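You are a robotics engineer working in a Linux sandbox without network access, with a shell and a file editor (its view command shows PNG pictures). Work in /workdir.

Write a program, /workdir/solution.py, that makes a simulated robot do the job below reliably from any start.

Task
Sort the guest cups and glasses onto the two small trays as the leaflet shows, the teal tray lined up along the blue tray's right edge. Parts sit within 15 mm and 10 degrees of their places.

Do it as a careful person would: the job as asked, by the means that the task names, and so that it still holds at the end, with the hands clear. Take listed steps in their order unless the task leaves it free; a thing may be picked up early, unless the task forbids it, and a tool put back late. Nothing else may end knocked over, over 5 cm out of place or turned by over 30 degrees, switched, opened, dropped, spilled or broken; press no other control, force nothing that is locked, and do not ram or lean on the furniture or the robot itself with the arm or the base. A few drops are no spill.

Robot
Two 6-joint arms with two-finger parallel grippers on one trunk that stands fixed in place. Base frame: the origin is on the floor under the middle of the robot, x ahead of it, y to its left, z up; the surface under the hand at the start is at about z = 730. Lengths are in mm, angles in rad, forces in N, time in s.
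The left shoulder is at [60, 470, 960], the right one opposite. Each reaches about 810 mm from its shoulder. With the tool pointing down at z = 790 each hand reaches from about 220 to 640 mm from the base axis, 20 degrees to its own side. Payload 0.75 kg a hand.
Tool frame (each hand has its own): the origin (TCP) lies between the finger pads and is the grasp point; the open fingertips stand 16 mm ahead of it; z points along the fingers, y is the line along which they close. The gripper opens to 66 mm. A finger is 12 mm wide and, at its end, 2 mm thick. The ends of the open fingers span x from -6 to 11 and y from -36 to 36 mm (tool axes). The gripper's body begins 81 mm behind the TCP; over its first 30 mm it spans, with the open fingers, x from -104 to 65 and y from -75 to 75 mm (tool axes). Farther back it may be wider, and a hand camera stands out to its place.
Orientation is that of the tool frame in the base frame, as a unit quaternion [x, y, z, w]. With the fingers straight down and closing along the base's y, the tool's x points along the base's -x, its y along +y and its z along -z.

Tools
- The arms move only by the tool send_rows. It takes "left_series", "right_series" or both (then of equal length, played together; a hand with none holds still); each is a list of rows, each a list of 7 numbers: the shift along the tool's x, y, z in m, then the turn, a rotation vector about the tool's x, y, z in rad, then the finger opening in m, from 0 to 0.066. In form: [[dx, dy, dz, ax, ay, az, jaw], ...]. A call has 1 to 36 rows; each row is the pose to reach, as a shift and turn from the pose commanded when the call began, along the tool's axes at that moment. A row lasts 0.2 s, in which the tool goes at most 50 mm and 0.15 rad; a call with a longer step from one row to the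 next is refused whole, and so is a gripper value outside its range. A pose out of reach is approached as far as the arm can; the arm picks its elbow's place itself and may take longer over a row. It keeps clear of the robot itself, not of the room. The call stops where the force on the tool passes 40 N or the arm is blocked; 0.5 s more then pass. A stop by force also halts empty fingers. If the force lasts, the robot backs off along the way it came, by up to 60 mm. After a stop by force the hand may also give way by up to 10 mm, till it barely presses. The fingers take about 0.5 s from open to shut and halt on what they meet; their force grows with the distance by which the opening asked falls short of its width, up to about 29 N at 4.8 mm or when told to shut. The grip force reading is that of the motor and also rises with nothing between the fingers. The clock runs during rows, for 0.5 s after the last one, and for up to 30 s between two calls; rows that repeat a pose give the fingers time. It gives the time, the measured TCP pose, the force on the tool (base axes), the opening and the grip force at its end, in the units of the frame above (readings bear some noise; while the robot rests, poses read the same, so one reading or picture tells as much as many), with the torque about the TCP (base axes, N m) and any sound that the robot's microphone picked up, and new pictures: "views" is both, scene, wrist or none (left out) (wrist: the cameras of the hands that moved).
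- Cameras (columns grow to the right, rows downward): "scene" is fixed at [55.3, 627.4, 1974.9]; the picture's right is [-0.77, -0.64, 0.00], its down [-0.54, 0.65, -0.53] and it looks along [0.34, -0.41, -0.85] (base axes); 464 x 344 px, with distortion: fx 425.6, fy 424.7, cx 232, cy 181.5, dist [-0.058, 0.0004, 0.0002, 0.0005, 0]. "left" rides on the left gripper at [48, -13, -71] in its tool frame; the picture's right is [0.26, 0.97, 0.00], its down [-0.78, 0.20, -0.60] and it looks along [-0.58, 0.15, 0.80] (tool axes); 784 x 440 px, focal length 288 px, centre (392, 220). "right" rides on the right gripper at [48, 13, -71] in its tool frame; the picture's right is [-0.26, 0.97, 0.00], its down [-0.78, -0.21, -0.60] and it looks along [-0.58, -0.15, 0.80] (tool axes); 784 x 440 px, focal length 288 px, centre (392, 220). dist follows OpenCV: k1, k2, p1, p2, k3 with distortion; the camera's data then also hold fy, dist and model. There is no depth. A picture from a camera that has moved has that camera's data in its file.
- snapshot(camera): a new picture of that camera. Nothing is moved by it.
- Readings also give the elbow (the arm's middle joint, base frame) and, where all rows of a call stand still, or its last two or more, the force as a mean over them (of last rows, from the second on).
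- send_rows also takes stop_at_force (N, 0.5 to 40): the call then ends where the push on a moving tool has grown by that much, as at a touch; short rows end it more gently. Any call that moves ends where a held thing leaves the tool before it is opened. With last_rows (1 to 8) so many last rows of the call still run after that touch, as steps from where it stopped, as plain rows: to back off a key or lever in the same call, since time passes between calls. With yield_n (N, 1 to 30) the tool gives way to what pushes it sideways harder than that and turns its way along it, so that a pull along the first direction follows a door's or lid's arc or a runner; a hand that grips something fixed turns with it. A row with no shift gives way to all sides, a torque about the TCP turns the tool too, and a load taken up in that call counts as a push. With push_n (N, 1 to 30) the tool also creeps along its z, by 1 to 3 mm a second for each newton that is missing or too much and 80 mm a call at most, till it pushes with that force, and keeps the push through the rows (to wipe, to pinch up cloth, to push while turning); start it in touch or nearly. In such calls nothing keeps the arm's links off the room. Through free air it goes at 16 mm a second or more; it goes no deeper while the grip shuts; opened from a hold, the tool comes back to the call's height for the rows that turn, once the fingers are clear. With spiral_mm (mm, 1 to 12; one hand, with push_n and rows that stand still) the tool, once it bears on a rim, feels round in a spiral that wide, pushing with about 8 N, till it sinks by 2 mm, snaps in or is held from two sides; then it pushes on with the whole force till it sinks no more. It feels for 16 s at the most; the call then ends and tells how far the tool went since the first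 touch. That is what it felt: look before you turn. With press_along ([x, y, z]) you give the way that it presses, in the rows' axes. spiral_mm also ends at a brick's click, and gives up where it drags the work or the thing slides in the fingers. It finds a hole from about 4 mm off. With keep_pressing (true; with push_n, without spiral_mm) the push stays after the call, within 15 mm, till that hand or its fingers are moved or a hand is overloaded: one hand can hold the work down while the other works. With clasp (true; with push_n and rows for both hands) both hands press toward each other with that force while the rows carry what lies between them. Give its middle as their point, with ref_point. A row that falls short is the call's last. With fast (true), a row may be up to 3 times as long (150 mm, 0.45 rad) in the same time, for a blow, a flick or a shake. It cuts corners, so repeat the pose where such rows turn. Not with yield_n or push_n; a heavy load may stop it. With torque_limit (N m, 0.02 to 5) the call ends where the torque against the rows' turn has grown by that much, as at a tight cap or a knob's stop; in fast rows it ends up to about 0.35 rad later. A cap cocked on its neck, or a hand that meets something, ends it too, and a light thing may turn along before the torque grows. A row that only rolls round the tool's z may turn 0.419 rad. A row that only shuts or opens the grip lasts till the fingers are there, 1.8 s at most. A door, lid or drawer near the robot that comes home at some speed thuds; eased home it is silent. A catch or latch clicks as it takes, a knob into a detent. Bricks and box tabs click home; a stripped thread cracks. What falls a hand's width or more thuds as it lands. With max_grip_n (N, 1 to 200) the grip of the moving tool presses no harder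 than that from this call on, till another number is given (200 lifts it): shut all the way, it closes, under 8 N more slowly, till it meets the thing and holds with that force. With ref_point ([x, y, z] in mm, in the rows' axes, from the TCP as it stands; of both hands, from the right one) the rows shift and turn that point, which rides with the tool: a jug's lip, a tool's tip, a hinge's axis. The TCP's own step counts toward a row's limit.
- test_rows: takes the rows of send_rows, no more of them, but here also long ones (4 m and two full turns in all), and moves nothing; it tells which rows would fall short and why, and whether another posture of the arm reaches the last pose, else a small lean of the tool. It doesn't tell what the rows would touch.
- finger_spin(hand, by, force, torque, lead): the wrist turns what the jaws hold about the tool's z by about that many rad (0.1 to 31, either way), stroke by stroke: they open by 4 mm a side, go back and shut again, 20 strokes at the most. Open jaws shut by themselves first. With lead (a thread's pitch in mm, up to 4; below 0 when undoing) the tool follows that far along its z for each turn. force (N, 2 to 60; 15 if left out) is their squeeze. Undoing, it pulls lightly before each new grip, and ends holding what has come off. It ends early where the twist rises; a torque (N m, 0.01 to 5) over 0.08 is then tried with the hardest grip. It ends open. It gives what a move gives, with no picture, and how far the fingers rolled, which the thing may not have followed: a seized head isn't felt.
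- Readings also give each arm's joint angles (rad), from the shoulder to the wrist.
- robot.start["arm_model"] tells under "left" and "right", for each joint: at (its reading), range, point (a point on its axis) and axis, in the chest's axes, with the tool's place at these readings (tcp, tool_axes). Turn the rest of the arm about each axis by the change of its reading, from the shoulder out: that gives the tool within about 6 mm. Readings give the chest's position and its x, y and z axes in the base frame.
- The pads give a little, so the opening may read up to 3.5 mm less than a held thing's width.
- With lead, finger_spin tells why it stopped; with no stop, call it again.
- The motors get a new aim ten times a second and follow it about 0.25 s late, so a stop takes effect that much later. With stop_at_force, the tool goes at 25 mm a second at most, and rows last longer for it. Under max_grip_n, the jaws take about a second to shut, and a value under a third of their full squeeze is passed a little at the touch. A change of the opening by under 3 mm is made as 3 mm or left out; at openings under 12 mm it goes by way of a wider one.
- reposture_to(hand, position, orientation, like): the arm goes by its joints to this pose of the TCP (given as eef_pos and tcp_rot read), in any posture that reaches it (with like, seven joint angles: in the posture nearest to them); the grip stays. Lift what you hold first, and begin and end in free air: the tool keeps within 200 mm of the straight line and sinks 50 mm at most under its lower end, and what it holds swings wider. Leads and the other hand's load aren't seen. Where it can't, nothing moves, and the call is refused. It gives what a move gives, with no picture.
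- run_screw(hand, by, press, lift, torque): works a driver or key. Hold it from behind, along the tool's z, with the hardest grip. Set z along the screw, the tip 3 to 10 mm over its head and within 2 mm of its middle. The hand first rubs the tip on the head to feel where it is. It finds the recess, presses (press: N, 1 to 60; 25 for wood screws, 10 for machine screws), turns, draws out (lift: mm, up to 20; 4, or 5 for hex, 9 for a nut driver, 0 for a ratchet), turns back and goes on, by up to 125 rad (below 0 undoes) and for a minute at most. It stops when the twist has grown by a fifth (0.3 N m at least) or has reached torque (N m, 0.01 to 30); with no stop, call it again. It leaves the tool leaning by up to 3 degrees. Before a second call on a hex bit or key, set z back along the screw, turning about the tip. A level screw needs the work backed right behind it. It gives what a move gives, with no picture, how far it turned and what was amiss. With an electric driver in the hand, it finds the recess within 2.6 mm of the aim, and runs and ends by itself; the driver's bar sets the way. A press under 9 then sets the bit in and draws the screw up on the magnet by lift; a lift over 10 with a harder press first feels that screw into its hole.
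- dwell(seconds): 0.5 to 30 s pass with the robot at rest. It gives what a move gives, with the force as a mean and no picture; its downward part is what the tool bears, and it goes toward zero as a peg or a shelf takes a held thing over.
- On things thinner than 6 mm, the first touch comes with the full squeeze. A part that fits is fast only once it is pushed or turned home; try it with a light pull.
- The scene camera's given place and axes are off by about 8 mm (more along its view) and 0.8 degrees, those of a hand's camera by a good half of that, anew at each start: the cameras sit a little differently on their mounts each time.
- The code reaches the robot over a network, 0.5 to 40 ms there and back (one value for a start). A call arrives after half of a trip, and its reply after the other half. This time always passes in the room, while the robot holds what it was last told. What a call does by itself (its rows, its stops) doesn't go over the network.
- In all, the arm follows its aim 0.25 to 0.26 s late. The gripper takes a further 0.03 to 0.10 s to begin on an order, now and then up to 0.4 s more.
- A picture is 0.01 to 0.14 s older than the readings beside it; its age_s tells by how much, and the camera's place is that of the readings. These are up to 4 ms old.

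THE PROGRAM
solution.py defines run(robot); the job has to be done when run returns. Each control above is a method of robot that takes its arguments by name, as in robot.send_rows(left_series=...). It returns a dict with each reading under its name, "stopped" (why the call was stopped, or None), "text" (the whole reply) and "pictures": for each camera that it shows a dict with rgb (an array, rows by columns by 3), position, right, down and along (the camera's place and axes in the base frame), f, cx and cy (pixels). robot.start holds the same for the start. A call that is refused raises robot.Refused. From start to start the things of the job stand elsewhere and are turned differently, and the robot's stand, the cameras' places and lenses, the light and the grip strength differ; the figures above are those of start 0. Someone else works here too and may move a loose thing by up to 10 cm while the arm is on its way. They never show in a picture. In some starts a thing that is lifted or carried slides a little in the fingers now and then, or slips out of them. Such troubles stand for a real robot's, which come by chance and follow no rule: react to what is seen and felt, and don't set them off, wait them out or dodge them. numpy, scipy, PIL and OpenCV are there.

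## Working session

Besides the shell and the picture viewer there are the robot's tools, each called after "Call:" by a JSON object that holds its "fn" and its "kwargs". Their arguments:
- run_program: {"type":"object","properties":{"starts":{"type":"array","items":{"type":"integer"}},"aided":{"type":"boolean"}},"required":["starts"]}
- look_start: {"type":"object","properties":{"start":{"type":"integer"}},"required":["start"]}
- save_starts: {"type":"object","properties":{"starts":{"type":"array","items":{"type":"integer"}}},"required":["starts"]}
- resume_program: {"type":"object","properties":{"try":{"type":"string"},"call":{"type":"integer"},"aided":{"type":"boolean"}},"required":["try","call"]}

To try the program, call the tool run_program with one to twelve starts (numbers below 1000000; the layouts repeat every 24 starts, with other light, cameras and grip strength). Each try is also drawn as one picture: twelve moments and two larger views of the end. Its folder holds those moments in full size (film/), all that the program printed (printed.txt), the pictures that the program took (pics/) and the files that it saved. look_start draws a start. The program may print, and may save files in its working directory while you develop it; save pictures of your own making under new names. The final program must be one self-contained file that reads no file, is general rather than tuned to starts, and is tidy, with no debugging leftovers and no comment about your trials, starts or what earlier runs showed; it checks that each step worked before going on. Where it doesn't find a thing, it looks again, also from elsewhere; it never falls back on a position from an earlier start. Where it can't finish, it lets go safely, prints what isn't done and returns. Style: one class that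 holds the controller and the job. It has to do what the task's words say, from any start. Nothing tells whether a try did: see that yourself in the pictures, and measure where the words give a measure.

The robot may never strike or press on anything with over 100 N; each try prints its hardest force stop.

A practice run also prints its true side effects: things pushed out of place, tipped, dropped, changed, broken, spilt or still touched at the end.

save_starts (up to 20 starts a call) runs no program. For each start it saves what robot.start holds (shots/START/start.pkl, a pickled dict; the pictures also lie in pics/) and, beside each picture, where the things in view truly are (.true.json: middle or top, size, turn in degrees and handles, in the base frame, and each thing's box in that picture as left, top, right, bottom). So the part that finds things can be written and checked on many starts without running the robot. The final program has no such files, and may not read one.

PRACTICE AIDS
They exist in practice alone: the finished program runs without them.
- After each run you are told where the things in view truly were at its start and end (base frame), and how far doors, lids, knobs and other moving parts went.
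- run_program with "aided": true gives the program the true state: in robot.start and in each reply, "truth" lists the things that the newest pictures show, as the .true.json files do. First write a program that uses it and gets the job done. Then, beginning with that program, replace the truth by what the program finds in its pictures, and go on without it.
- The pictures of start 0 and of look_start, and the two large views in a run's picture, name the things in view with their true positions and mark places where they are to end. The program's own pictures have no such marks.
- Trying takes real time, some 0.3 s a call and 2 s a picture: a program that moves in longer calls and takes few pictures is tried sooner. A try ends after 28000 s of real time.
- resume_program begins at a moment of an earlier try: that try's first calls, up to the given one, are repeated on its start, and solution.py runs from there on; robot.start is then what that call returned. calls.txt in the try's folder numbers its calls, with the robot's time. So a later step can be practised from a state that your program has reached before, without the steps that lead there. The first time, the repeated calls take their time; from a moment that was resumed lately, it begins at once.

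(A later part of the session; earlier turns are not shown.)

```bash
cd /workdir && cat src/a_head.py src/b_see.py
```

```text
"""Sort the guest cups and glasses onto the two trays as the leaflet shows.

The hands first survey the table, which also calibrates the arms against their own
pictures. The teal tray is then lined up with the blue one, and the vessels are moved one
by one in an order that leaves the fingers room. Units are mm, rad and N, in the base frame.
"""
import functools
import itertools
import math
from types import SimpleNamespace as Record

import cv2
import numpy as np
from scipy.ndimage import gaussian_filter1d
from scipy.optimize import linear_sum_assignment

# The things of the job.
TABLE_Z = 730.0
TRAY_SIZE, TRAY_CORNER, TRAY_LIP, TRAY_FLOOR = (255.0, 235.0), 22.0, 17.0, 4.0
SHAPES = {
    "cup": Record(radius=28.0, foot=20.5, height=72.0, opening=66.0),
    "tall": Record(radius=23.5, foot=21.0, height=100.0, opening=61.0),
    "dimpled": Record(radius=26.5, foot=19.0, height=56.0, opening=66.0),
}
BOARD_LEAN, BOARD_SIZE = math.radians(10), (320.0, 420.0)
DRAWING_SIZE, DRAWING_HEIGHT, DRAWING_PITCH = (209.0, 192.0), 165.0, 196.0

# The leaflet: tray, kind and colour, and the place ahead and left of the tray's middle.
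PLAN = [
    ("blue", "cup", "grey", 80, 74), ("blue", "cup", "green", 80, 0),
    ("blue", "cup", "black", 0, 74), ("blue", "cup", "blue", 0, 0),
    ("blue", "cup", "yellow", -80, 74), ("blue", "cup", "pink", -80, 0),
    ("blue", "tall", "clear", 80, -74), ("blue", "tall", "clear", 0, -74),
    ("blue", "tall", "clear", -80, -74),
    ("teal", "dimpled", "blue", 83, 0), ("teal", "dimpled", "blue", -83, 0),
    ("teal", "dimpled", "pink", 42, 74), ("teal", "dimpled", "pink", -42, -74),
    ("teal", "dimpled", "green", 42, -74), ("teal", "dimpled", "green", -42, 74),
    ("teal", "dimpled", "orange", 0, 0),
]
TRAY_PITCH = 241.0
PLACE_TOLERANCE = 9.0

# Colours as log(R/G), log(B/G) and log(G), each relative to the table's white.
TRAY_HUES = {"blue": (-0.08, 0.24), "teal": (-0.41, 0.10)}
COLOURS = {
    "cup": {"grey": (-0.03, 0.06, -0.6), "green": (-0.32, -0.32, -0.6), "black": (0.04, -0.02, -1.9),
            "blue": (-0.36, 0.57, -1.1), "yellow": (0.11, -0.72, -0.3), "pink": (0.33, -0.06, -0.75)},
    "tall": {"clear": (0.0, 0.0, -0.15)},
    "dimpled": {"blue": (-0.035, 0.023, -0.2), "pink": (0.03, 0.0, -0.2),
                "green": (-0.05, -0.06, -0.2), "orange": (0.08, -0.155, -0.2)},
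}

# The hand, in tool axes. A finger's y counts outward from half the opening.
OPEN = 66.0
FINGER = [  # sections: z, least and most x, least and most y
    (16.5, -2.3, 8.1, 0.0, 2.8), (-22.0, -16.0, 15.5, 3.5, 19.0), (-35.0, -21.0, 22.0, 5.0, 24.0),
    (-45.0, -25.0, 31.0, 6.0, 27.0), (-56.0, -27.0, 29.0, 7.0, 27.0), (-72.0, -18.0, 22.0, 5.0, 27.0),
]
FINGER_EDGES = [  # the straight edges that the hand's camera sees against the room
    ((-2.33, 0.15, 15.0), (-20.72, 5.29, -35.0), 14),
    ((8.14, 2.76, 15.0), (15.54, 18.91, -22.0), 14),
    ((-1.0, 0.0, 16.32), (6.0, 0.09, 16.51), 4),
]
HAND_BOXES = [  # opposite corners: rail, wrist, top bracket, camera
    ((-33, -75, -102), (30, 75, -72)), ((-32, -32, -200), (28, 32, -102)),
    ((-104, -24, -136), (-33, 24, -88)), ((28, -28, -100), (65, 28, -62)),
]

# The arms.
JOINTS = [0, 1, 3, 4, 5, 6]
ARM_LENGTH, HAND_LENGTH = 606.0, 200.0
LOWEST_UPPER_ARM = 0.165  # its slope a little before the shoulder's end stop
ERROR_SPREAD = np.array([0.015, 0.01, 0.015, 0.045, 0.035, 0.035,  # joint zeros
                         5.0, 3.0, 2.0, 0.01, 0.01,  # the shoulder's shift and tilt
                         0.003, 0.003])  # the camera's tilt
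JOINT_SAG = np.array([0.0, 0.022, 0.009, 0.0, 0.001, 0.0])  # with the wrist 500 mm out
JOINT_FRICTION = np.array([0.0043, 0.0135, 0.0087, 0.001, 0.004, 0.003])
FAST, SLOW = 30.0, 8.0  # mm a row

# Where the left hand looks from: x, y, z, azimuth and tilt (degrees). The right one mirrors it.
SURVEY = [(310, 190, 1000, -45, 0), (310, 130, 910, -20, 10), (290, 370, 1000, -5, 0),
          (460, 400, 1000, 0, 0), (590, 390, 960, -5, 12), (660, 330, 915, -13, 35),
          (470, 220, 930, 10, 15),
          (540, 150, 920, -33, 30), (430, 170, 1020, -10, 0)]
TRAY_STATIONS = [(400, 170, 980, -10, 0), (330, 190, 980, -45, 0)]
AREA = (200.0, 860.0, -580.0, 580.0)  # the part of the table that is searched: x from, to, y from, to

# Handling.
GRIP_DEPTH, GRIP_FORCE, PINCH_OPENING = 7.0, 18.0, 36.0
HOVER, HEADROOM, CARRY_HEIGHT = 35.0, 15.0, 120.0
REST = (290.0, 370.0, 1000.0)
TILTS, AZIMUTHS = np.radians([0, 12, 22, 31, 39, 45, 50, 54]), np.radians(np.arange(-80, 81, 10))
BLOCKED, STOPOVER_COST = 1000.0, 3.0


def rotation(vector):
    return cv2.Rodrigues(np.asarray(vector, float))[0]


def rotation_vector(matrix):
    return cv2.Rodrigues(np.ascontiguousarray(matrix[:3, :3]))[0].ravel()


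def frame(position=(0, 0, 0), turn=(0, 0, 0)):
    """The 4x4 pose with this origin and rotation vector."""
    pose = np.eye(4)
    pose[:3, :3], pose[:3, 3] = rotation(turn), position
    return pose


def nudged(pose, shift, turn=(0, 0, 0)):
    """The pose shifted, and turned about its own origin, in base axes."""
    pose = pose.copy()
    pose[:3, :3] = rotation(turn) @ pose[:3, :3]
    pose[:3, 3] += shift
    return pose


def tool_pose(position, azimuth, tilt):
    """Fingers tilted from straight down toward the azimuth, closing along a level line."""
    return frame(position, (0, 0, azimuth)) @ frame(turn=(0, math.pi - tilt, 0))


def grip_pose(site, azimuth, tilt):
    """The tool's pose round a vessel's rim. A tilted hand grips nearer to its fingertips."""
    point = site.state[:3] + (0, 0, site.shape.height - GRIP_DEPTH)
    return tool_pose(point, azimuth, tilt) @ frame((0, 0, -10 * math.sin(tilt)))


def approach(site, azimuth, tilt):
    """A pose to look at a vessel from, steeper than its grip, and the pose high above that grip."""
    above = grip_pose(site, azimuth, tilt)
    above[2, 3] = TABLE_Z + 145
    back = (HAND_LENGTH + 30) * math.sin(tilt) - HAND_LENGTH * math.sin(0.6 * tilt)
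    position = above[:3, 3] - back * np.array([math.cos(azimuth), math.sin(azimuth), 0])
    return tool_pose(position, azimuth, 0.6 * tilt), above


def apply(pose, points):
    return np.asarray(points, float) @ pose[:3, :3].T + pose[:3, 3]


def ring(radius, z, count):
    angles = np.arange(count) * 2 * math.pi / count
    return np.column_stack([radius * np.cos(angles), radius * np.sin(angles), np.full(count, z)])


def rounded_box(size, corner, z):
    """Points along a rounded rectangle, anticlockwise."""
    points = []
    inner = np.array(size) / 2 - corner
    signs = [(1, 1), (-1, 1), (-1, -1), (1, -1), (1, 1)]
    for k in range(4):
        angles = np.linspace(k, k + 1, 5) * math.pi / 2
        arc = corner * np.column_stack([np.cos(angles), np.sin(angles)])
        points += [inner * signs[k] + arc,
                   np.linspace(inner * signs[k], inner * signs[k + 1], 18)[1:-1] + arc[-1]]
    points = np.vstack(points)
    return np.column_stack([points, np.full(len(points), z)])


def sample(image, pixels, mode=cv2.INTER_LINEAR):
    """The image's values at a 2-d array of pixel positions; zero outside it."""
    return cv2.remap(image, np.clip(pixels, -9, 9999).astype(np.float32), None, mode)


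def unknowns(value, spread, **fields):
    """A record whose state is estimated from pictures, starting at a guess."""
    value = np.array(value, float)
    return Record(state=value, guess=value.copy(), spread=np.array(spread, float), **fields)


def standing(position, yaw, spread, yaw_spread, **fields):
    """A thing that stands upright. Its state is the middle of its foot and its rotation vector."""
    return unknowns((*position, 0, 0, yaw), (spread, spread, 1e-3, 1e-5, 1e-5, yaw_spread), **fields)


def pose_of(thing):
    return frame(thing.state[:3], thing.state[3:])


class GuestSetSorter:
    """The controller of the two arms and their cameras, and the job."""

    def __init__(self, robot):
        self.robot = robot
        self.reply = robot.start
        self.arms = [self._new_arm("left", 1), self._new_arm("right", -1)]
        self.trays = {}
        self.vessels = []
        self.board = None
        self.half_width = None
        self.slides = 0

    # ---------------------------------------------------------------- the arms' geometry

    def _new_arm(self, name, side):
        model = self.robot.start["arm_model"][name]
        chest = np.array(self.robot.start["chest position"])
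        home = frame(chest + model["tcp"])
        home[:3, :3] = rotation(rotation_vector(np.transpose(model["tool_axes"])))
        axes = np.array(model["axis"])[JOINTS]
        arm = unknowns(np.zeros(len(ERROR_SPREAD)), ERROR_SPREAD, name=name, side=side, home=home,
                       axes=axes / np.linalg.norm(axes, axis=1, keepdims=True),
                       points=chest + np.array(model["point"])[JOINTS],
                       zero=np.array(model["at"])[JOINTS], range=np.array(model["range"])[JOINTS].T,
                       lag=np.zeros(6), jaw=OPEN, held=None,
                       offset=np.zeros(3), white=None)
        arm.shoulder = arm.points[1]
        arm.command = self._reading(arm).pose
        picture = self.robot.start["pictures"][name]
        camera = frame(picture["position"])
        axes = np.column_stack([picture["right"], picture["down"], picture["along"]])
        camera[:3, :3] = rotation(rotation_vector(axes))
        arm.mount = np.linalg.inv(arm.command) @ camera
        return arm

    def _reading(self, arm):
        x, y, z, w = self.reply[arm.name + "_tcp_rot"]
        sine = math.hypot(x, y, z)
        turn = np.array([x, y, z]) * 2 * math.atan2(sine, w) / max(sine, 1e-9)
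        return Record(pose=frame(self.reply[arm.name + "_eef_pos"], turn),
                      joints=np.array(self.reply[arm.name + "_joint angles"])[JOINTS],
                      width=self.reply[arm.name + "_gripper_width"])

    @staticmethod
    def _chain(arm, joints):
        """The tool's pose by the arm's model, with a point and the axis of each joint."""
        pose, points, axes = np.eye(4), [], []
        for point, axis, angle in zip(arm.points, arm.axes, joints - arm.zero):
            points.append(apply(pose, point))
            axes.append(pose[:3, :3] @ axis)
            step = frame(turn=axis * angle)
            step[:3, 3] = point - step[:3, :3] @ point
            pose = pose @ step
        return pose @ arm.home, np.array(points), np.array(axes)

    @staticmethod
    def _stand(arm, errors):
        """How the whole arm stands off its drawn place."""
        return frame(arm.shoulder + errors[6:9], (*errors[9:11], 0)) @ frame(-arm.shoulder)

    def _true_pose(self, arm, reading, errors):
        """Where the tool is for a reading, given the arm's errors."""
        bent = self._chain(arm, reading.joints + errors[:6])[0]
        straight = self._chain(arm, reading.joints)[0]
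        return self._stand(arm, errors) @ bent @ np.linalg.inv(straight) @ reading.pose

    def _tool(self, arm):
        return nudged(self._true_pose(arm, self._reading(arm), arm.state), arm.offset)

    def _joints_for(self, arm, pose, joints):
        """The joint readings, near the given ones, at which the tool truly has this pose."""
        goal = np.linalg.inv(self._stand(arm, arm.state)) @ nudged(pose, -arm.offset)
        joints = joints + arm.state[:6]
        for _ in range(20):
            now, points, axes = self._chain(arm, joints)
            miss = np.r_[goal[:3, 3] - now[:3, 3], 200 * rotation_vector(goal @ np.linalg.inv(now))]
            if np.abs(miss).max() < 0.05:
                return joints - arm.state[:6]
            slope = np.vstack([np.cross(axes, now[:3, 3] - points).T, 200 * axes.T])
            step = np.linalg.solve(slope.T @ slope + 20 * np.eye(6), slope.T @ miss)
            joints = joints + step / max(1.0, np.abs(step).max() / 0.3)
        raise RuntimeError(f"{pose[:3, 3].round()} is beyond the {arm.name} arm's reach")

    # ---------------------------------------------------------------- pictures

    def _new_view(self, arm):
        """A hand's latest picture; its state is what the camera lies off the calibrated arm."""
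        picture = self.reply["pictures"][arm.name]
        rgb = picture["rgb"].astype(np.float32)
        log = np.log(cv2.GaussianBlur(rgb, (0, 0), 1.0) + 6)
        colour = np.dstack([log[..., 0] - log[..., 1], log[..., 2] - log[..., 1], log[..., 1]])
        view = unknowns(np.zeros(6), [1.2] * 3 + [0.004] * 3, arm=arm, rgb=rgb, colour=colour,
                        focal=picture["f"], centre=np.array([picture["cx"], picture["cy"]]),
                        reading=self._reading(arm), held=arm.held, open=np.pad(np.ones(np.subtract(rgb.shape[:2], 10), np.float32), 5))
        if arm.white is not None:
            self._prepare(view)
        return view

    def _prepare(self, view):
        """Take out the camera's colour cast, and mark what the hand itself hides."""
        view.colour[..., :2] -= view.arm.white
        view.pose = self._camera(view, view.arm.state)
        self._hide(view, [np.vstack(pair) for sections in self._finger_sections(view.reading.width)
                          for pair in zip(sections, sections[1:])])

    def _hide(self, view, parts):
        """Mask convex parts, given by points in tool axes, out of a view."""
        hidden = np.zeros(view.open.shape, np.uint8)
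        for part in parts:
            pixels = self._project(view, part, view.arm.mount)[0]
            cv2.fillConvexPoly(hidden, cv2.convexHull(pixels.round().astype(np.int32)), 1)
        view.open *= 1 - cv2.dilate(hidden, np.ones((9, 9), np.uint8))

    @staticmethod
    def _finger_sections(opening):
        return [[np.array([(x, side * (opening / 2 + y), z) for x in xs for y in ys])
                 for z, xs, ys in ((s[0], s[1:3], s[3:5]) for s in FINGER)] for side in (-1, 1)]

    def _camera(self, view, errors):
        tool = self._true_pose(view.arm, view.reading, errors)
        pose = tool @ frame(turn=(*errors[11:13], 0)) @ view.arm.mount
        return nudged(pose, view.state[:3], view.state[3:])

    @staticmethod
    def _project(view, points, pose=None):
        """Pixels and depths of points."""
        pose = view.pose if pose is None else pose
        local = (points - pose[:3, 3]) @ pose[:3, :3]
        depth = np.maximum(local[..., 2], 3.0)
        return view.focal * local[..., :2] / depth[..., None] + view.centre, depth

    def _normals(self, view, points, tangents, inward, pose=None):
        """Pixels of outline points, their outward normals in the picture, and their depths."""
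        pixels, depth = self._project(view, points, pose)
        along = self._project(view, points + 0.01 * tangents, pose)[0] - pixels
        normals = along[:, ::-1] * [1, -1] / (np.linalg.norm(along, axis=1, keepdims=True) + 1e-9)
        inside = self._project(view, points + 0.01 * inward, pose)[0] - pixels
        normals[(normals * inside).sum(1) > 0] *= -1
        return pixels, normals, depth
< truncated lines 322-429 >
...      rays = points - eye
        for other in self.vessels:
            if other is but or other is view.held or other.kind not in kinds:
                continue
            top = other.state[2] + other.shape.height
            first = np.clip((top - eye[2]) / np.minimum(rays[:, 2], -1e-6), 0, 1)
            nearest = rays[:, :2] @ (other.state[:2] - eye[:2]) / ((rays[:, :2] ** 2).sum(1) + 1e-9)
            passing = eye + rays * np.clip(nearest, first, 1)[:, None]
            gap = np.linalg.norm(passing[:, :2] - other.state[:2], axis=1)
            seen &= (gap > other.shape.radius + 1) | (passing[:, 2] > top + 1)
        return seen

    def _edges(self, view, thing, reach):
        """Search a picture across a thing's expected outline; None if little of it is in view."""
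        local, tangents, inward = self._outline(thing, view.pose[:3, 3])
        pose = pose_of(thing)
        points = apply(pose, local)
        seen = self._unhidden(view, points, thing)
        if seen.sum() < 8:
            return None
        pixels, normals, depth = self._normals(view, points[seen], tangents[seen] @ pose[:3, :3].T,
                                               inward[seen] @ pose[:3, :3].T)
        scale = np.maximum(1.0, 0.5 * view.focal / depth)[:, None]
        cuts = np.log(np.maximum(self._profiles(view.rgb, pixels, normals * scale, reach), 0) + 20)
        if thing.kind in ("tall", "dimpled"):
            response = 19 * gaussian_filter1d(cuts.mean(2), 2.5, axis=1, order=2)
        else:
            red, green, blue = np.moveaxis(5 * gaussian_filter1d(cuts, 2, axis=1, order=1), 2, 0)
            response = np.sqrt(0.15 * green ** 2 + 4 * (red - green) ** 2 + 4 * (blue - green) ** 2)
        if thing.kind in ("tray", "board"):
            colours = self._profiles(view.colour, pixels, normals * scale, reach)
            like = self._likeness(colours, thing.hues[seen, None])
            response *= np.clip(2.5 * (np.roll(like, 6, 1) - np.roll(like, -6, 1)), 0, 1)
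        response *= self._profiles(view.open, pixels, normals * scale, reach) > 0.5
        offsets, good = self._peaks(response, reach, 0.08)
        return Record(view=view, thing=thing, local=local[seen][good], normals=(normals / scale)[good],
                      pixels=(pixels + normals * scale * offsets[:, None])[good],
                      count=int(seen.sum()), share=seen.mean(), hits=int((good & (np.abs(offsets) < 1.2)).sum()))

    def _adjust(self, views, things, reaches, loose=()):
        """Fit the things' places to the edges seen, and with them any loose views and arms."""
        blocks = [*things, *loose]
        ends = np.cumsum([len(block.state) for block in blocks])
        slots = {id(block): np.arange(end - len(block.state), end) for block, end in zip(blocks, ends)}
        guess = np.concatenate([block.guess for block in blocks])
        firmness = np.concatenate([block.spread for block in blocks]) ** -2.0
        for reach in reaches:
            found = [self._edges(view, thing, reach) for view in views for thing in things]
            links = {id(view): self._error_effects(view) for view in views if id(view.arm) in slots}
            for _ in range(3):
                state = np.concatenate([block.state for block in blocks])
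                matrix, vector = np.diag(firmness), firmness * (state - guess)
                for edges in filter(None, found):
                    view, pose = edges.view, pose_of(edges.thing)
                    points = apply(pose, edges.local)
                    pixels, slopes = self._slopes(view, points, edges.normals, view.pose)
                    miss = ((pixels - edges.pixels) * edges.normals).sum(1)
                    by_view = -np.hstack([slopes, np.cross(points - view.pose[:3, 3], slopes)])
                    rows = {id(edges.thing): np.hstack([slopes, np.cross(points - pose[:3, 3], slopes)])}
                    if id(view) in slots:
                        rows[id(view)] = by_view
                    if id(view) in links:
                        rows[id(view.arm)] = by_view @ links[id(view)]
                    rows, columns = np.hstack([*rows.values()]), np.concatenate([slots[key] for key in rows])
                    weighted = rows.T / (1 + (4 * miss / reach) ** 2) / max(1.0, reach / 4) ** 2
                    matrix[np.ix_(columns, columns)] += weighted @ rows
                    vector[columns] += weighted @ miss
                state -= np.linalg.solve(matrix, vector)
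                for block in blocks:
                    block.state = state[slots[id(block)]]
                for view in views:
                    if id(view) in slots:
                        view.pose = self._camera(view, view.arm.state)

    def _error_effects(self, view):
        """How each of its arm's errors shifts and turns a view's camera."""
        columns = []
        for step in np.diag(ERROR_SPREAD / 10):
            pose = self._camera(view, view.arm.state + step)
            turn = rotation_vector(pose @ np.linalg.inv(view.pose))
            columns.append(np.r_[pose[:3, 3] - view.pose[:3, 3], turn] / step.sum())
        return np.transpose(columns)

    @staticmethod
    def _worth(view, points):
        """How well a view resolves level detail at these points, from 0 to 1."""
        rays = points - view.pose[:3, 3]
        depth = np.maximum(rays @ view.pose[:3, 2], 25.0)
        steepness = -rays[..., 2] / np.linalg.norm(rays, axis=-1)
        return np.clip(view.focal / depth * steepness / 0.7, 0, 1) ** 2

    def _support(self, views, thing):
        """The share of a thing's outline that shows where it is expected, and how well it is seen."""
        hits, seen = 0.0, 1e-6
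        for edges in filter(None, (self._edges(view, thing, 3) for view in views)):
            top = thing.state[2] + (thing.shape.height if thing.kind in SHAPES else TRAY_LIP)
            worth = edges.share * self._worth(edges.view, np.array([*thing.state[:2], top]))
            hits, seen = hits + worth * edges.hits / edges.count, seen + worth
        return hits / seen, seen

    # ---------------------------------------------------------------- finding things

    @staticmethod
    def _grid(step, z):
        x, y = np.meshgrid(np.arange(AREA[0], AREA[1], step), np.arange(AREA[2], AREA[3], step), indexing="ij")
        return np.dstack([x, y, np.full_like(x, z)])

    def _hue_map(self, views, points, hue):
        """How much these points have a hue, as a mean over the views that show them."""
        total, count = 0.0, 1e-3
        for view in views:
            pixels, depth = self._project(view, points)
            seen = sample(view.open, pixels) * (depth > 25)
            total = total + seen * self._likeness(sample(view.colour, pixels), hue)
            count = count + seen
        return total / count

    def _find_tray(self, views, name):
        step = 5.0
        grid = self._grid(step, TABLE_Z + TRAY_LIP)
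        like = self._hue_map(views, grid, TRAY_HUES[name]).astype(np.float32)
        offsets = np.dstack(np.mgrid[-44:45, -44:45]) * step
        best = (-np.inf,)
        for yaw in np.radians(np.arange(-42, 43, 3)):
            outside = (np.abs(offsets @ rotation((0, 0, yaw))[:2, :2]) - np.divide(TRAY_SIZE, 2)).max(2)
            kernel = np.where(outside < 0, 1.0, -1.0 * (outside < 30))
            score = cv2.filter2D(like, -1, kernel / (outside < 0).sum(), borderType=cv2.BORDER_CONSTANT)
            peak = np.unravel_index(score.argmax(), score.shape)
            best = max(best, (score[peak], *grid[peak][:2], yaw))
        hues = np.tile(TRAY_HUES[name], (len(rounded_box(TRAY_SIZE, TRAY_CORNER, 0)), 1))
        return standing((*best[1:3], TABLE_Z), best[3], 30, 0.1, kind="tray", colour=name, hues=hues)

    def _find_board(self, views):
        """The leaflet's board, by the two trays drawn on it."""
        x, y, yaw = (a.ravel() for a in np.meshgrid(np.arange(660, 920, 15), np.arange(-240, 300, 15),
                                                    np.radians([-12, -6, 0, 6, 12])))
        score = 0.0
        for side, name in ((1, "blue"), (-1, "teal")):
            for margin, sign in ((-24, 1), (24, -1)):
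                spots = apply(self._drawing(side), rounded_box(np.add(DRAWING_SIZE, margin), 25, 0)[::5])
                cos, sin = np.cos(yaw)[:, None], np.sin(yaw)[:, None]
                points = np.dstack([x[:, None] + cos * spots[:, 0] - sin * spots[:, 1],
                                    y[:, None] + sin * spots[:, 0] + cos * spots[:, 1],
                                    TABLE_Z + spots[:, 2] + 0 * cos])
                score = score + sign * self._hue_map(views, points, TRAY_HUES[name]).mean(1)
        best = np.argmax(score)
        hues = np.repeat([TRAY_HUES["blue"], TRAY_HUES["teal"]], len(rounded_box(DRAWING_SIZE, 25, 0)), 0)
        return standing((x[best], y[best], TABLE_Z), yaw[best], 30, 0.1, kind="board", hues=hues)

    def _rim_map(self, views, kind):
        """For each spot of the table, how well the views show such a vessel's rim above it."""
        step, shape = 2.0, SHAPES[kind]
        grid = self._grid(step, TABLE_Z + shape.height + 1)
        total, weight = 0.0, 0.15
        for view in views:
            pixels, depth = self._project(view, grid)
            shade = view.rgb.min(2) if kind == "cup" else view.rgb.mean(2)
            plane = sample(np.log(cv2.GaussianBlur(shade, (0, 0), 0.7) + 20), pixels)
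            seen = sample(view.open, pixels) * (depth > 25).astype(np.float32)
            hits, tries = np.zeros_like(plane), np.zeros_like(plane)

            def moved(image, offset):
                return cv2.warpAffine(image, np.float32([[1, 0, -offset[1] / step], [0, 1, -offset[0] / step]]),
                                      image.shape[::-1])

            for direction in ring(1.0, 0.0, 24)[:12, :2]:
                before, beyond = moved(plane, -3.5 * direction), moved(plane, 3.5 * direction)
                for side in (1, -1):
                    rise = side * (beyond - before) / 2 if kind == "cup" else np.minimum(before, beyond) - plane
                    offset = side * direction * (shape.radius - 1)
                    hits += moved(np.clip(rise / 0.1, 0, 1) * seen, offset)
                    tries += moved(seen, offset)
            worth = self._worth(view, grid) * (tries / 24) ** 2
            total = total + worth * cv2.dilate(hits / np.maximum(tries, 8), np.ones((2, 2), np.uint8), anchor=(0, 0))
            weight = weight + worth
        return grid[..., :2] + step / 2, total / weight

    def _floor_at(self, spot):
        """The height of what a vessel stands on there."""
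        for tray in self.trays.values():
            local = apply(np.linalg.inv(pose_of(tray)), (*spot[:2], 0))
            if (np.abs(local[:2]) < np.divide(TRAY_SIZE, 2)).all():
                return TABLE_Z + TRAY_FLOOR
        return TABLE_Z

    def _colour_of(self, views, vessel):
        """A vessel's colour against the table's; for a glass, the tint seen through both walls."""
        shape, pose, samples = vessel.shape, pose_of(vessel), []
        cup = vessel.kind == "cup"
        inner = np.vstack([ring(shape.foot * 0.6, shape.height * h, 8) for h in (0.2, 0.35, 0.5, 0.65)])
        outer = np.vstack([ring(shape.radius + r, 0, 24) for r in (15, 30)])
        for view in views:
            found = []
            for points, but in ((apply(pose, inner), vessel), (apply(pose, outer), None)):
                eye = view.pose[:3, 3]
                ground = eye + (points - eye) * ((TABLE_Z - eye[2]) / np.minimum(points[:, 2:] - eye[2], -1))
                seen = self._unhidden(view, points if cup and but else ground, but, tuple(SHAPES))
                colours = sample(view.colour, self._project(view, points)[0][None])[0][seen]
                if not (cup and but):
                    colours = colours[(np.abs(colours[:, :2]).max(1) < 0.2) & (colours[:, 2] < math.log(245))]
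                found.append(np.median(colours, axis=0) if len(colours) >= 8 else None)
            if found[0] is not None and found[1] is not None:
                samples.append(found[0] - found[1])
        return np.median(samples, axis=0) if samples else None

    def _candidates(self, views, kind):
        """The spots where a vessel of this kind seems to stand, fitted and rated."""
        spots, score = self._rim_map(views, kind)
        found = []
        for _ in range(sum(row[1] == kind for row in PLAN) + 4):
            peak = np.unravel_index(score.argmax(), score.shape)
            if score[peak] < 0.2:
                break
            vessel = standing((*spots[peak], self._floor_at(spots[peak])), 0, 4, 1e-5,
                              kind=kind, shape=SHAPES[kind], colour=None)
            self._adjust(views, [vessel], (8, 5, 3))
            vessel.rating = (score[peak] + self._support(views, vessel)[0]) / 2 - 0.15 * (kind == "cup")
            found.append(vessel)
            score[np.linalg.norm(spots - spots[peak], axis=2) < 35] = 0
        return found


    def _find_vessels(self, views):
        """The best-rated candidates that leave each other room, as many as the leaflet shows."""
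        self.vessels = []
        candidates = [vessel for kind in SHAPES for vessel in self._candidates(views, kind)]
        for vessel in sorted(candidates, key=lambda vessel: -vessel.rating):
            wanted = sum(row[1] == vessel.kind for row in PLAN) > sum(v.kind == vessel.kind for v in self.vessels)
            clear = all(math.dist(vessel.state[:2], other.state[:2]) > 42 for other in self.vessels)
            if wanted and clear and vessel.rating > 0.33:
                self.vessels.append(vessel)

    def _name_colours(self, views, known):
        """Share out the leaflet's colours among the vessels; drop those that match none.

        A vessel that stands where a known one stood keeps that one's colour."""
        for kind, references in COLOURS.items():
            names = [row[2] for row in PLAN if row[1] == kind]
            vessels = [vessel for vessel in self.vessels if vessel.kind == kind]
            scale = (0.3, 0.3, 1.2) if kind == "cup" else (0.05, 0.06, 1.0)
            misfit = np.full((len(vessels), len(names)), 0.9)
            for row, vessel in zip(misfit, vessels):
                colour = self._colour_of(views, vessel)
                if colour is not None:
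                    row[:] = [np.linalg.norm((colour - references[name]) / scale) for name in names]
                for other in known:
                    if other.kind == kind and math.dist(other.state[:2], vessel.state[:2]) < 20:
                        row[:] = [3 * (name != other.colour) for name in names]
            for row, column in zip(*linear_sum_assignment(misfit ** 2)):
                if misfit[row, column] < 1:
                    vessels[row].colour = names[column]
        self.vessels = [vessel for vessel in self.vessels if vessel.colour]
```

```bash
cd /workdir && cat src/c_plan.py src/d_move.py
```

```text
    # ---------------------------------------------------------------- planning

    def _hand_points(self, opening):
        """Points all over the hand, in tool axes."""
        points = []
        for sections in self._finger_sections(opening):
            for lower, upper in zip(sections, sections[1:]):
                corners = np.linspace(lower, upper, 4)
                points += [corners.reshape(-1, 3), (corners[:, 1] + corners[:, 3]) / 2]
        for low, high in HAND_BOXES:
            axes = [np.linspace(a, b, math.ceil((b - a) / 18) + 1) for a, b in zip(low, high)]
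            box = np.stack(np.meshgrid(*axes), axis=-1).reshape(-1, 3)
            points.append(box[((box == low) | (box == high)).any(1)])
        return np.vstack(points)

    def _in_reach(self, arm, poses):
        """Whether the arm can hold its tool in these poses, with its elbow and wrist still bent."""
        poses = np.linalg.inv(self._stand(arm, arm.state)) @ poses
        pointing = poses[..., :3, 2]
        wrist = poses[..., :3, 3] - HAND_LENGTH * pointing - arm.shoulder
        span, out = np.linalg.norm(wrist, axis=-1), np.linalg.norm(wrist[..., :2], axis=-1)
        slope, bend = np.arcsin(wrist[..., 2] / span), np.arccos(np.minimum(span / ARM_LENGTH, 1))
        pitch = np.arctan2(pointing[..., 2], (pointing[..., :2] * wrist[..., :2]).sum(-1) / out)
        return ((bend > 0.2) & (out > 180) & (slope + bend + arm.state[1] > LOWEST_UPPER_ARM)
                & (np.abs(slope - bend - pitch - 1.15) < 0.9))

    @staticmethod
    def _room_to(vessel, points):
        """The gap that each set of points leaves to a vessel, on their way straight down."""
        aside = np.linalg.norm(points[..., :2] - vessel.state[:2], axis=-1) - vessel.shape.radius
        return np.maximum(aside, points[..., 2] - vessel.state[2] - vessel.shape.height).min(-1)

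    def _room_to_fixtures(self, points):
        """The gap that each set of points leaves to the leaflet's board and to the workplace's sides."""
        local = apply(np.linalg.inv(pose_of(self.board) @ frame(turn=(0, BOARD_LEAN, 0))), points)
        board = np.maximum(np.maximum(-local[..., 0], np.abs(local[..., 1]) - BOARD_SIZE[1] / 2),
                           local[..., 2] - BOARD_SIZE[0]) - 6
        return np.minimum(board, self.half_width - np.abs(points[..., 1])).min(-1)

    @staticmethod
    def _outside(tray_pose, points):
        """How far points lie outside a tray's outline, seen from above."""
        beyond = np.abs(apply(np.linalg.inv(tray_pose), points)[..., :2]) - np.divide(TRAY_SIZE, 2) + TRAY_CORNER
        return np.linalg.norm(np.maximum(beyond, 0), axis=-1) + np.minimum(beyond.max(-1), 0) - TRAY_CORNER

    def _places(self):
        """The leaflet's places, each with the vessel that already stands there, if any."""
        places = []
        for tray, kind, colour, ahead, left in PLAN:
            place = self._site(self.trays[tray], (ahead, left, TRAY_FLOOR), kind)
            place.colour = colour
            place.vessel = next((vessel for vessel in self.vessels if self._suits(vessel, place)
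                                 and math.dist(vessel.state[:2], place.state[:2]) < PLACE_TOLERANCE), None)
            places.append(place)
        return places

    @staticmethod
    def _site(tray, spot, kind):
        """A spot for a vessel, given in a tray's frame or, with no tray, on the table."""
        return Record(tray=tray, spot=spot, kind=kind, shape=SHAPES[kind],
                      state=apply(pose_of(tray), spot) if tray else np.array(spot))

    @staticmethod
    def _suits(vessel, place):
        return (vessel.kind, vessel.colour) == (place.kind, place.colour)

    def _free_spots(self, keep_clear=()):
        """Roomy spots on the table before the trays, the most central first."""
        x, y = np.meshgrid(np.arange(295.0, 420, 20), np.arange(-440.0, 441, 20))
        spots = np.column_stack([x.ravel(), y.ravel(), np.full(x.size, TABLE_Z)])
        for pose in [pose_of(tray) for tray in self.trays.values()] + list(keep_clear):
            spots = spots[self._outside(pose, spots) > 45]
        for vessel in self.vessels:
            spots = spots[np.linalg.norm(spots[:, :2] - vessel.state[:2], axis=1) > 100]
        return spots[np.argsort(np.abs(spots[:, 1]) + spots[:, 0])]

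    def _grips_at(self, site, others):
        """For every tilt and azimuth of the hand at a site: its cost by arm, and its gap to nearby others."""
        poses = np.array([[grip_pose(site, azimuth, tilt) for azimuth in AZIMUTHS] for tilt in TILTS])
        points = self._hand_points(site.shape.opening) @ np.swapaxes(poses[..., :3, :3], -1, -2)
        points += poses[..., None, :3, 3]
        raised = poses.copy()
        raised[..., 2, 3] += CARRY_HEIGHT
        cost = self._squeeze(self._room_to_fixtures(points)) + 1.5 * TILTS[:, None] ** 4
        costs = []
        for arm in self.arms:
            bearing = math.atan2(*(site.state[:2] - arm.shoulder[:2])[::-1])
            reached = self._in_reach(arm, poses) & self._in_reach(arm, raised)
            costs.append(cost + 0.1 * (AZIMUTHS - bearing) ** 2 + BLOCKED * ~reached)
        points = points[..., points[..., 2].min((0, 1)) < TABLE_Z + SHAPES["tall"].height + 25, :]
        gaps = {}
        for key, other in others.items():
            distance = math.dist(site.state[:2], other.state[:2])
            if other is not site and distance < 200:
                gaps[key] = np.minimum(self._room_to(other, points), distance - site.shape.radius - other.shape.radius)
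        return np.array(costs), gaps

    @staticmethod
    def _squeeze(gap):
        """The cost of passing something this closely."""
        return (np.maximum(14 - gap, 0) / 5) ** 2 + BLOCKED * (gap < 2)

    def _grip_costs(self, grips, present):
        costs, gaps = grips
        return costs + self._squeeze(np.min([gaps[key] for key in present] + [np.full(costs.shape[1:], 99.0)], axis=0))

    def _best_transfer(self, vessel, sites):
        """The cheapest way to take a vessel to one of these sites right now, or None if all are blocked."""
        others = {k: other for k, other in enumerate(self.vessels) if other is not vessel}
        take, *puts = (self._grip_costs(grips, grips[1])
                       for grips in (self._grips_at(site, others) for site in (vessel, *sites)))
        totals = np.array([take[..., None] + put[..., None, :] for put in puts])
        for index in np.argsort(totals, axis=None)[:min((totals < BLOCKED).sum(), 200)]:
            site, arm, tilt, first, second = np.unravel_index(index, totals.shape)
            way = Record(site=sites[site], arm=self.arms[arm], tilt=TILTS[tilt], take=AZIMUTHS[first], put=AZIMUTHS[second])
            ends = (nudged(grip_pose(*end, way.tilt), (0, 0, CARRY_HEIGHT))
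                    for end in ((vessel, way.take), (way.site, way.put)))
            if self._in_reach(way.arm, np.array(self._between(*ends, 20, 0.1))).all():
                return way
        return None

    def _order(self):
        """Vessels and their places in an order that leaves the hand room, each with the spot
        on the table where it changes hands or grips on the way, if it has to."""
        places = self._places()
        things = dict(enumerate(self.vessels + [place for place in places if not place.vessel]))
        waiting = frozenset(k for k, vessel in enumerate(self.vessels)
                            if not any(place.vessel is vessel for place in places))
        empty = frozenset(things) - frozenset(range(len(self.vessels)))
        stopovers = [self._site(None, spot, "cup") for spot in self._free_spots()[:1]]
        grips = {k: self._grips_at(things[k], things) for k in waiting | empty}
        grips.update({-1: self._grips_at(site, things) for site in stopovers})

        @functools.cache
        def handling(key, present):
            return self._grip_costs(grips[key], present).min(2)

        def transfer(vessel, place, present):
            take, put, *rest = (handling(key, (present - {vessel}).intersection(grips[key][1]))
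                                for key in (vessel, place, -1) if key in grips)
            return min([((take + put).min(), False)]
                       + [((take + stop).min() + (stop + put).min() + STOPOVER_COST, True) for stop in rest])

        def outlook(left, present):
            """The least that the remaining transfers can cost."""
            vessels, vacant = sorted(left), sorted(empty - present)
            costs = np.array([[transfer(v, p, present - left)[0] if self._suits(things[v], things[p]) else 9 * BLOCKED
                               for p in vacant] for v in vessels]).reshape(len(vessels), len(vacant))
            return costs[linear_sum_assignment(costs)].sum()

        beam = {frozenset(range(len(self.vessels))): (0.0, [])}
        for _ in waiting:
            grown = {}
            for present, (cost, steps) in beam.items():
                for vessel, place in itertools.product(present & waiting, empty - present):
                    if self._suits(things[vessel], things[place]):
                        extra, stops = transfer(vessel, place, present)
                        after = present - {vessel} | {place}
                        if after not in grown or cost + extra < grown[after][0]:
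                            step = (things[vessel], things[place], stopovers[0] if stops else None)
                            grown[after] = (cost + extra, steps + [step])
            ranked = sorted(grown, key=lambda after: grown[after][0] + outlook(after & waiting, after))
            beam = {after: grown[after] for after in ranked[:10]} or beam
        return next(iter(beam.values()))[1]

    # ---------------------------------------------------------------- moving

    @staticmethod
    def _between(start, goal, step, turn_step):
        """Evenly spaced poses from after the start up to the goal."""
        shift, turn = goal[:3, 3] - start[:3, 3], rotation_vector(goal @ np.linalg.inv(start))
        count = math.ceil(max(np.linalg.norm(shift) / step, np.linalg.norm(turn) / turn_step, 1))
        return [nudged(start, shift * k / count, turn * k / count) for k in range(1, count + 1)]

    def _anchor(self, arm):
        """Command the pose that the arm stands in, so that later rows start from a known pose."""
        position, orientation, joints = (self.reply[arm.name + key] for key in ("_eef_pos", "_tcp_rot", "_joint angles"))
        arm.command = self._reading(arm).pose
        self.reply = self.robot.reposture_to(hand=arm.name, position=position, orientation=orientation, like=joints)

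    def _route(self, arm, goals, step):
        """What to command so that the tool truly passes through the goals, despite the joints' friction."""
        joints, aims = self._reading(arm).joints, []
        for start, goal in zip([self._tool(arm), *goals], goals):
            for pose in self._between(start, goal, step, max(step, 15) / 300):
                before, joints = joints, self._joints_for(arm, pose, joints)
                load = math.dist(apply(pose, (0, 0, -HAND_LENGTH))[:2], arm.shoulder[:2]) / 500
                resting = joints - JOINT_SAG * load - arm.lag
                push = np.clip((joints - before) / 0.002, -1, 1)
                aims.append(resting + JOINT_FRICTION * (0.4 + 0.6 * load) * push)
        aims = np.clip([*aims, aims[-1], aims[-1], resting], arm.range[0] + 0.003, arm.range[1] - 0.003)
        return Record(arm=arm, commands=[self._chain(arm, aim)[0] for aim in aims], joints=joints, push=push)

    def _play(self, routes, free=True, **options):
        """Play the arms' routes together; in free air, learn from where they end.

        Raises RuntimeError if an arm stops short."""
        rows = [[pose for start, goal in zip([route.arm.command, *route.commands], route.commands)
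                 for pose in self._between(start, goal, 49, 0.147)] for route in routes]
        length = max(map(len, rows))
        for first in range(0, length, 36):
            last, series = min(first + 36, length), {}
            for route, poses in zip(routes, rows):
                poses = [poses[min(k, len(poses) - 1)] for k in range(first, last)]
                series[route.arm.name + "_series"] = [
                    np.r_[step[:3, 3] / 1000, rotation_vector(step), route.arm.jaw / 1000].tolist()
                    for step in np.linalg.inv(route.arm.command) @ np.array(poses)]
                route.arm.command = poses[-1]
            self.reply = self.robot.send_rows(**series, **(options if last == length else {}))
            if self.reply["stopped"] or "out of reach" in self.reply["text"]:
                reason = self.reply["stopped"] or "out of reach"
                for route in routes:
                    self._anchor(route.arm)
                raise RuntimeError(f"the arm stopped short: {reason}")
        for route in routes if free else ():
            miss = self._reading(route.arm).joints - route.joints
            route.arm.lag = np.clip(route.arm.lag + 0.5 * miss, -0.025, 0.025)

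    def _move(self, arm, *goals, step=FAST, **options):
        self._play([self._route(arm, goals, step)], **options)

    def _settle(self, arm, goal, tolerance=(3.0, 1.5, 3.0)):
        """Close in on a pose until the readings agree with it along each of the tool's axes."""
        for _ in range(3):
            if (np.abs((np.linalg.inv(goal) @ self._tool(arm))[:3, 3]) > tolerance).any():
                self._move(arm, goal, step=SLOW)

    def _grip(self, arm, opening, **options):
        """Open or shut the fingers in place, and return their opening."""
        arm.jaw = opening
        self._play([Record(arm=arm, commands=[arm.command] * 3)], free=False, **options)
        return self._reading(arm).width

    def _way_to(self, arm, goal):
        """Poses that take the hand, and what it holds, up over the vessels and clear of the board to a goal."""
        start = self._tool(arm)
        hand = self._hand_points(OPEN)
        if arm.held:
            hand = np.vstack([hand, apply(arm.held.in_hand, ring(arm.held.shape.radius, 0, 12))])
        obstacles = [vessel for vessel in self.vessels if vessel is not arm.held]
        best = (-np.inf,)
        for back, height in itertools.product((0, 50, 100), np.arange(TABLE_Z + 45, TABLE_Z + 235, 10)):
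            ends = [nudged(pose, (0, 0, max(height - pose[2, 3], 0))) for pose in (start, goal)]
            limit = max(start[0, 3], goal[0, 3]) - back
            inner = [nudged(pose, (min(limit - pose[0, 3], 0), 0, 0)) for pose in ends]
            corners = [ends[0], *inner, ends[1]] if back else ends
            poses = [pose for a, b in zip(corners, corners[1:]) for pose in self._between(a, b, 20, 0.2)]
            points = np.array([apply(pose, hand) for pose in [corners[0], *poses]])
            low = points[points[..., 2] < TABLE_Z + 140]
            fixtures = self._room_to_fixtures(points)
            room = min(points[..., 2].min() - TABLE_Z - TRAY_LIP,
                       fixtures.min() + max(HEADROOM + 1 - min(fixtures[[0, -1]]), 0),
                       *(self._room_to(vessel, low) for vessel in obstacles if len(low)))
            if not self._in_reach(arm, np.array(poses)).all():
                room = min(room, 5) - 1
            if room > best[0]:
                best = (room, corners)
            if room >= HEADROOM:
                break
        return [*best[1], goal]

    def _rest(self, arm):
        """Take a hand back to its own side, well above the table."""
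        goal = tool_pose((REST[0], arm.side * REST[1], REST[2]), 0, 0)
        if math.dist(self._tool(arm)[:3, 3], goal[:3, 3]) > 30:
            self._move(arm, *self._way_to(arm, goal))

    def _tour(self, stations):
        """Take both hands through mirrored stations, and return their pictures."""
        views = []
        for x, y, z, azimuth, tilt in stations:
            goals = [tool_pose((x, y * arm.side, z), math.radians(azimuth * arm.side), math.radians(tilt))
                     for arm in self.arms]
            self._play([self._route(arm, [goal], FAST) for arm, goal in zip(self.arms, goals)], views="wrist")
            views += [self._new_view(arm) for arm in self.arms]
        return views
```

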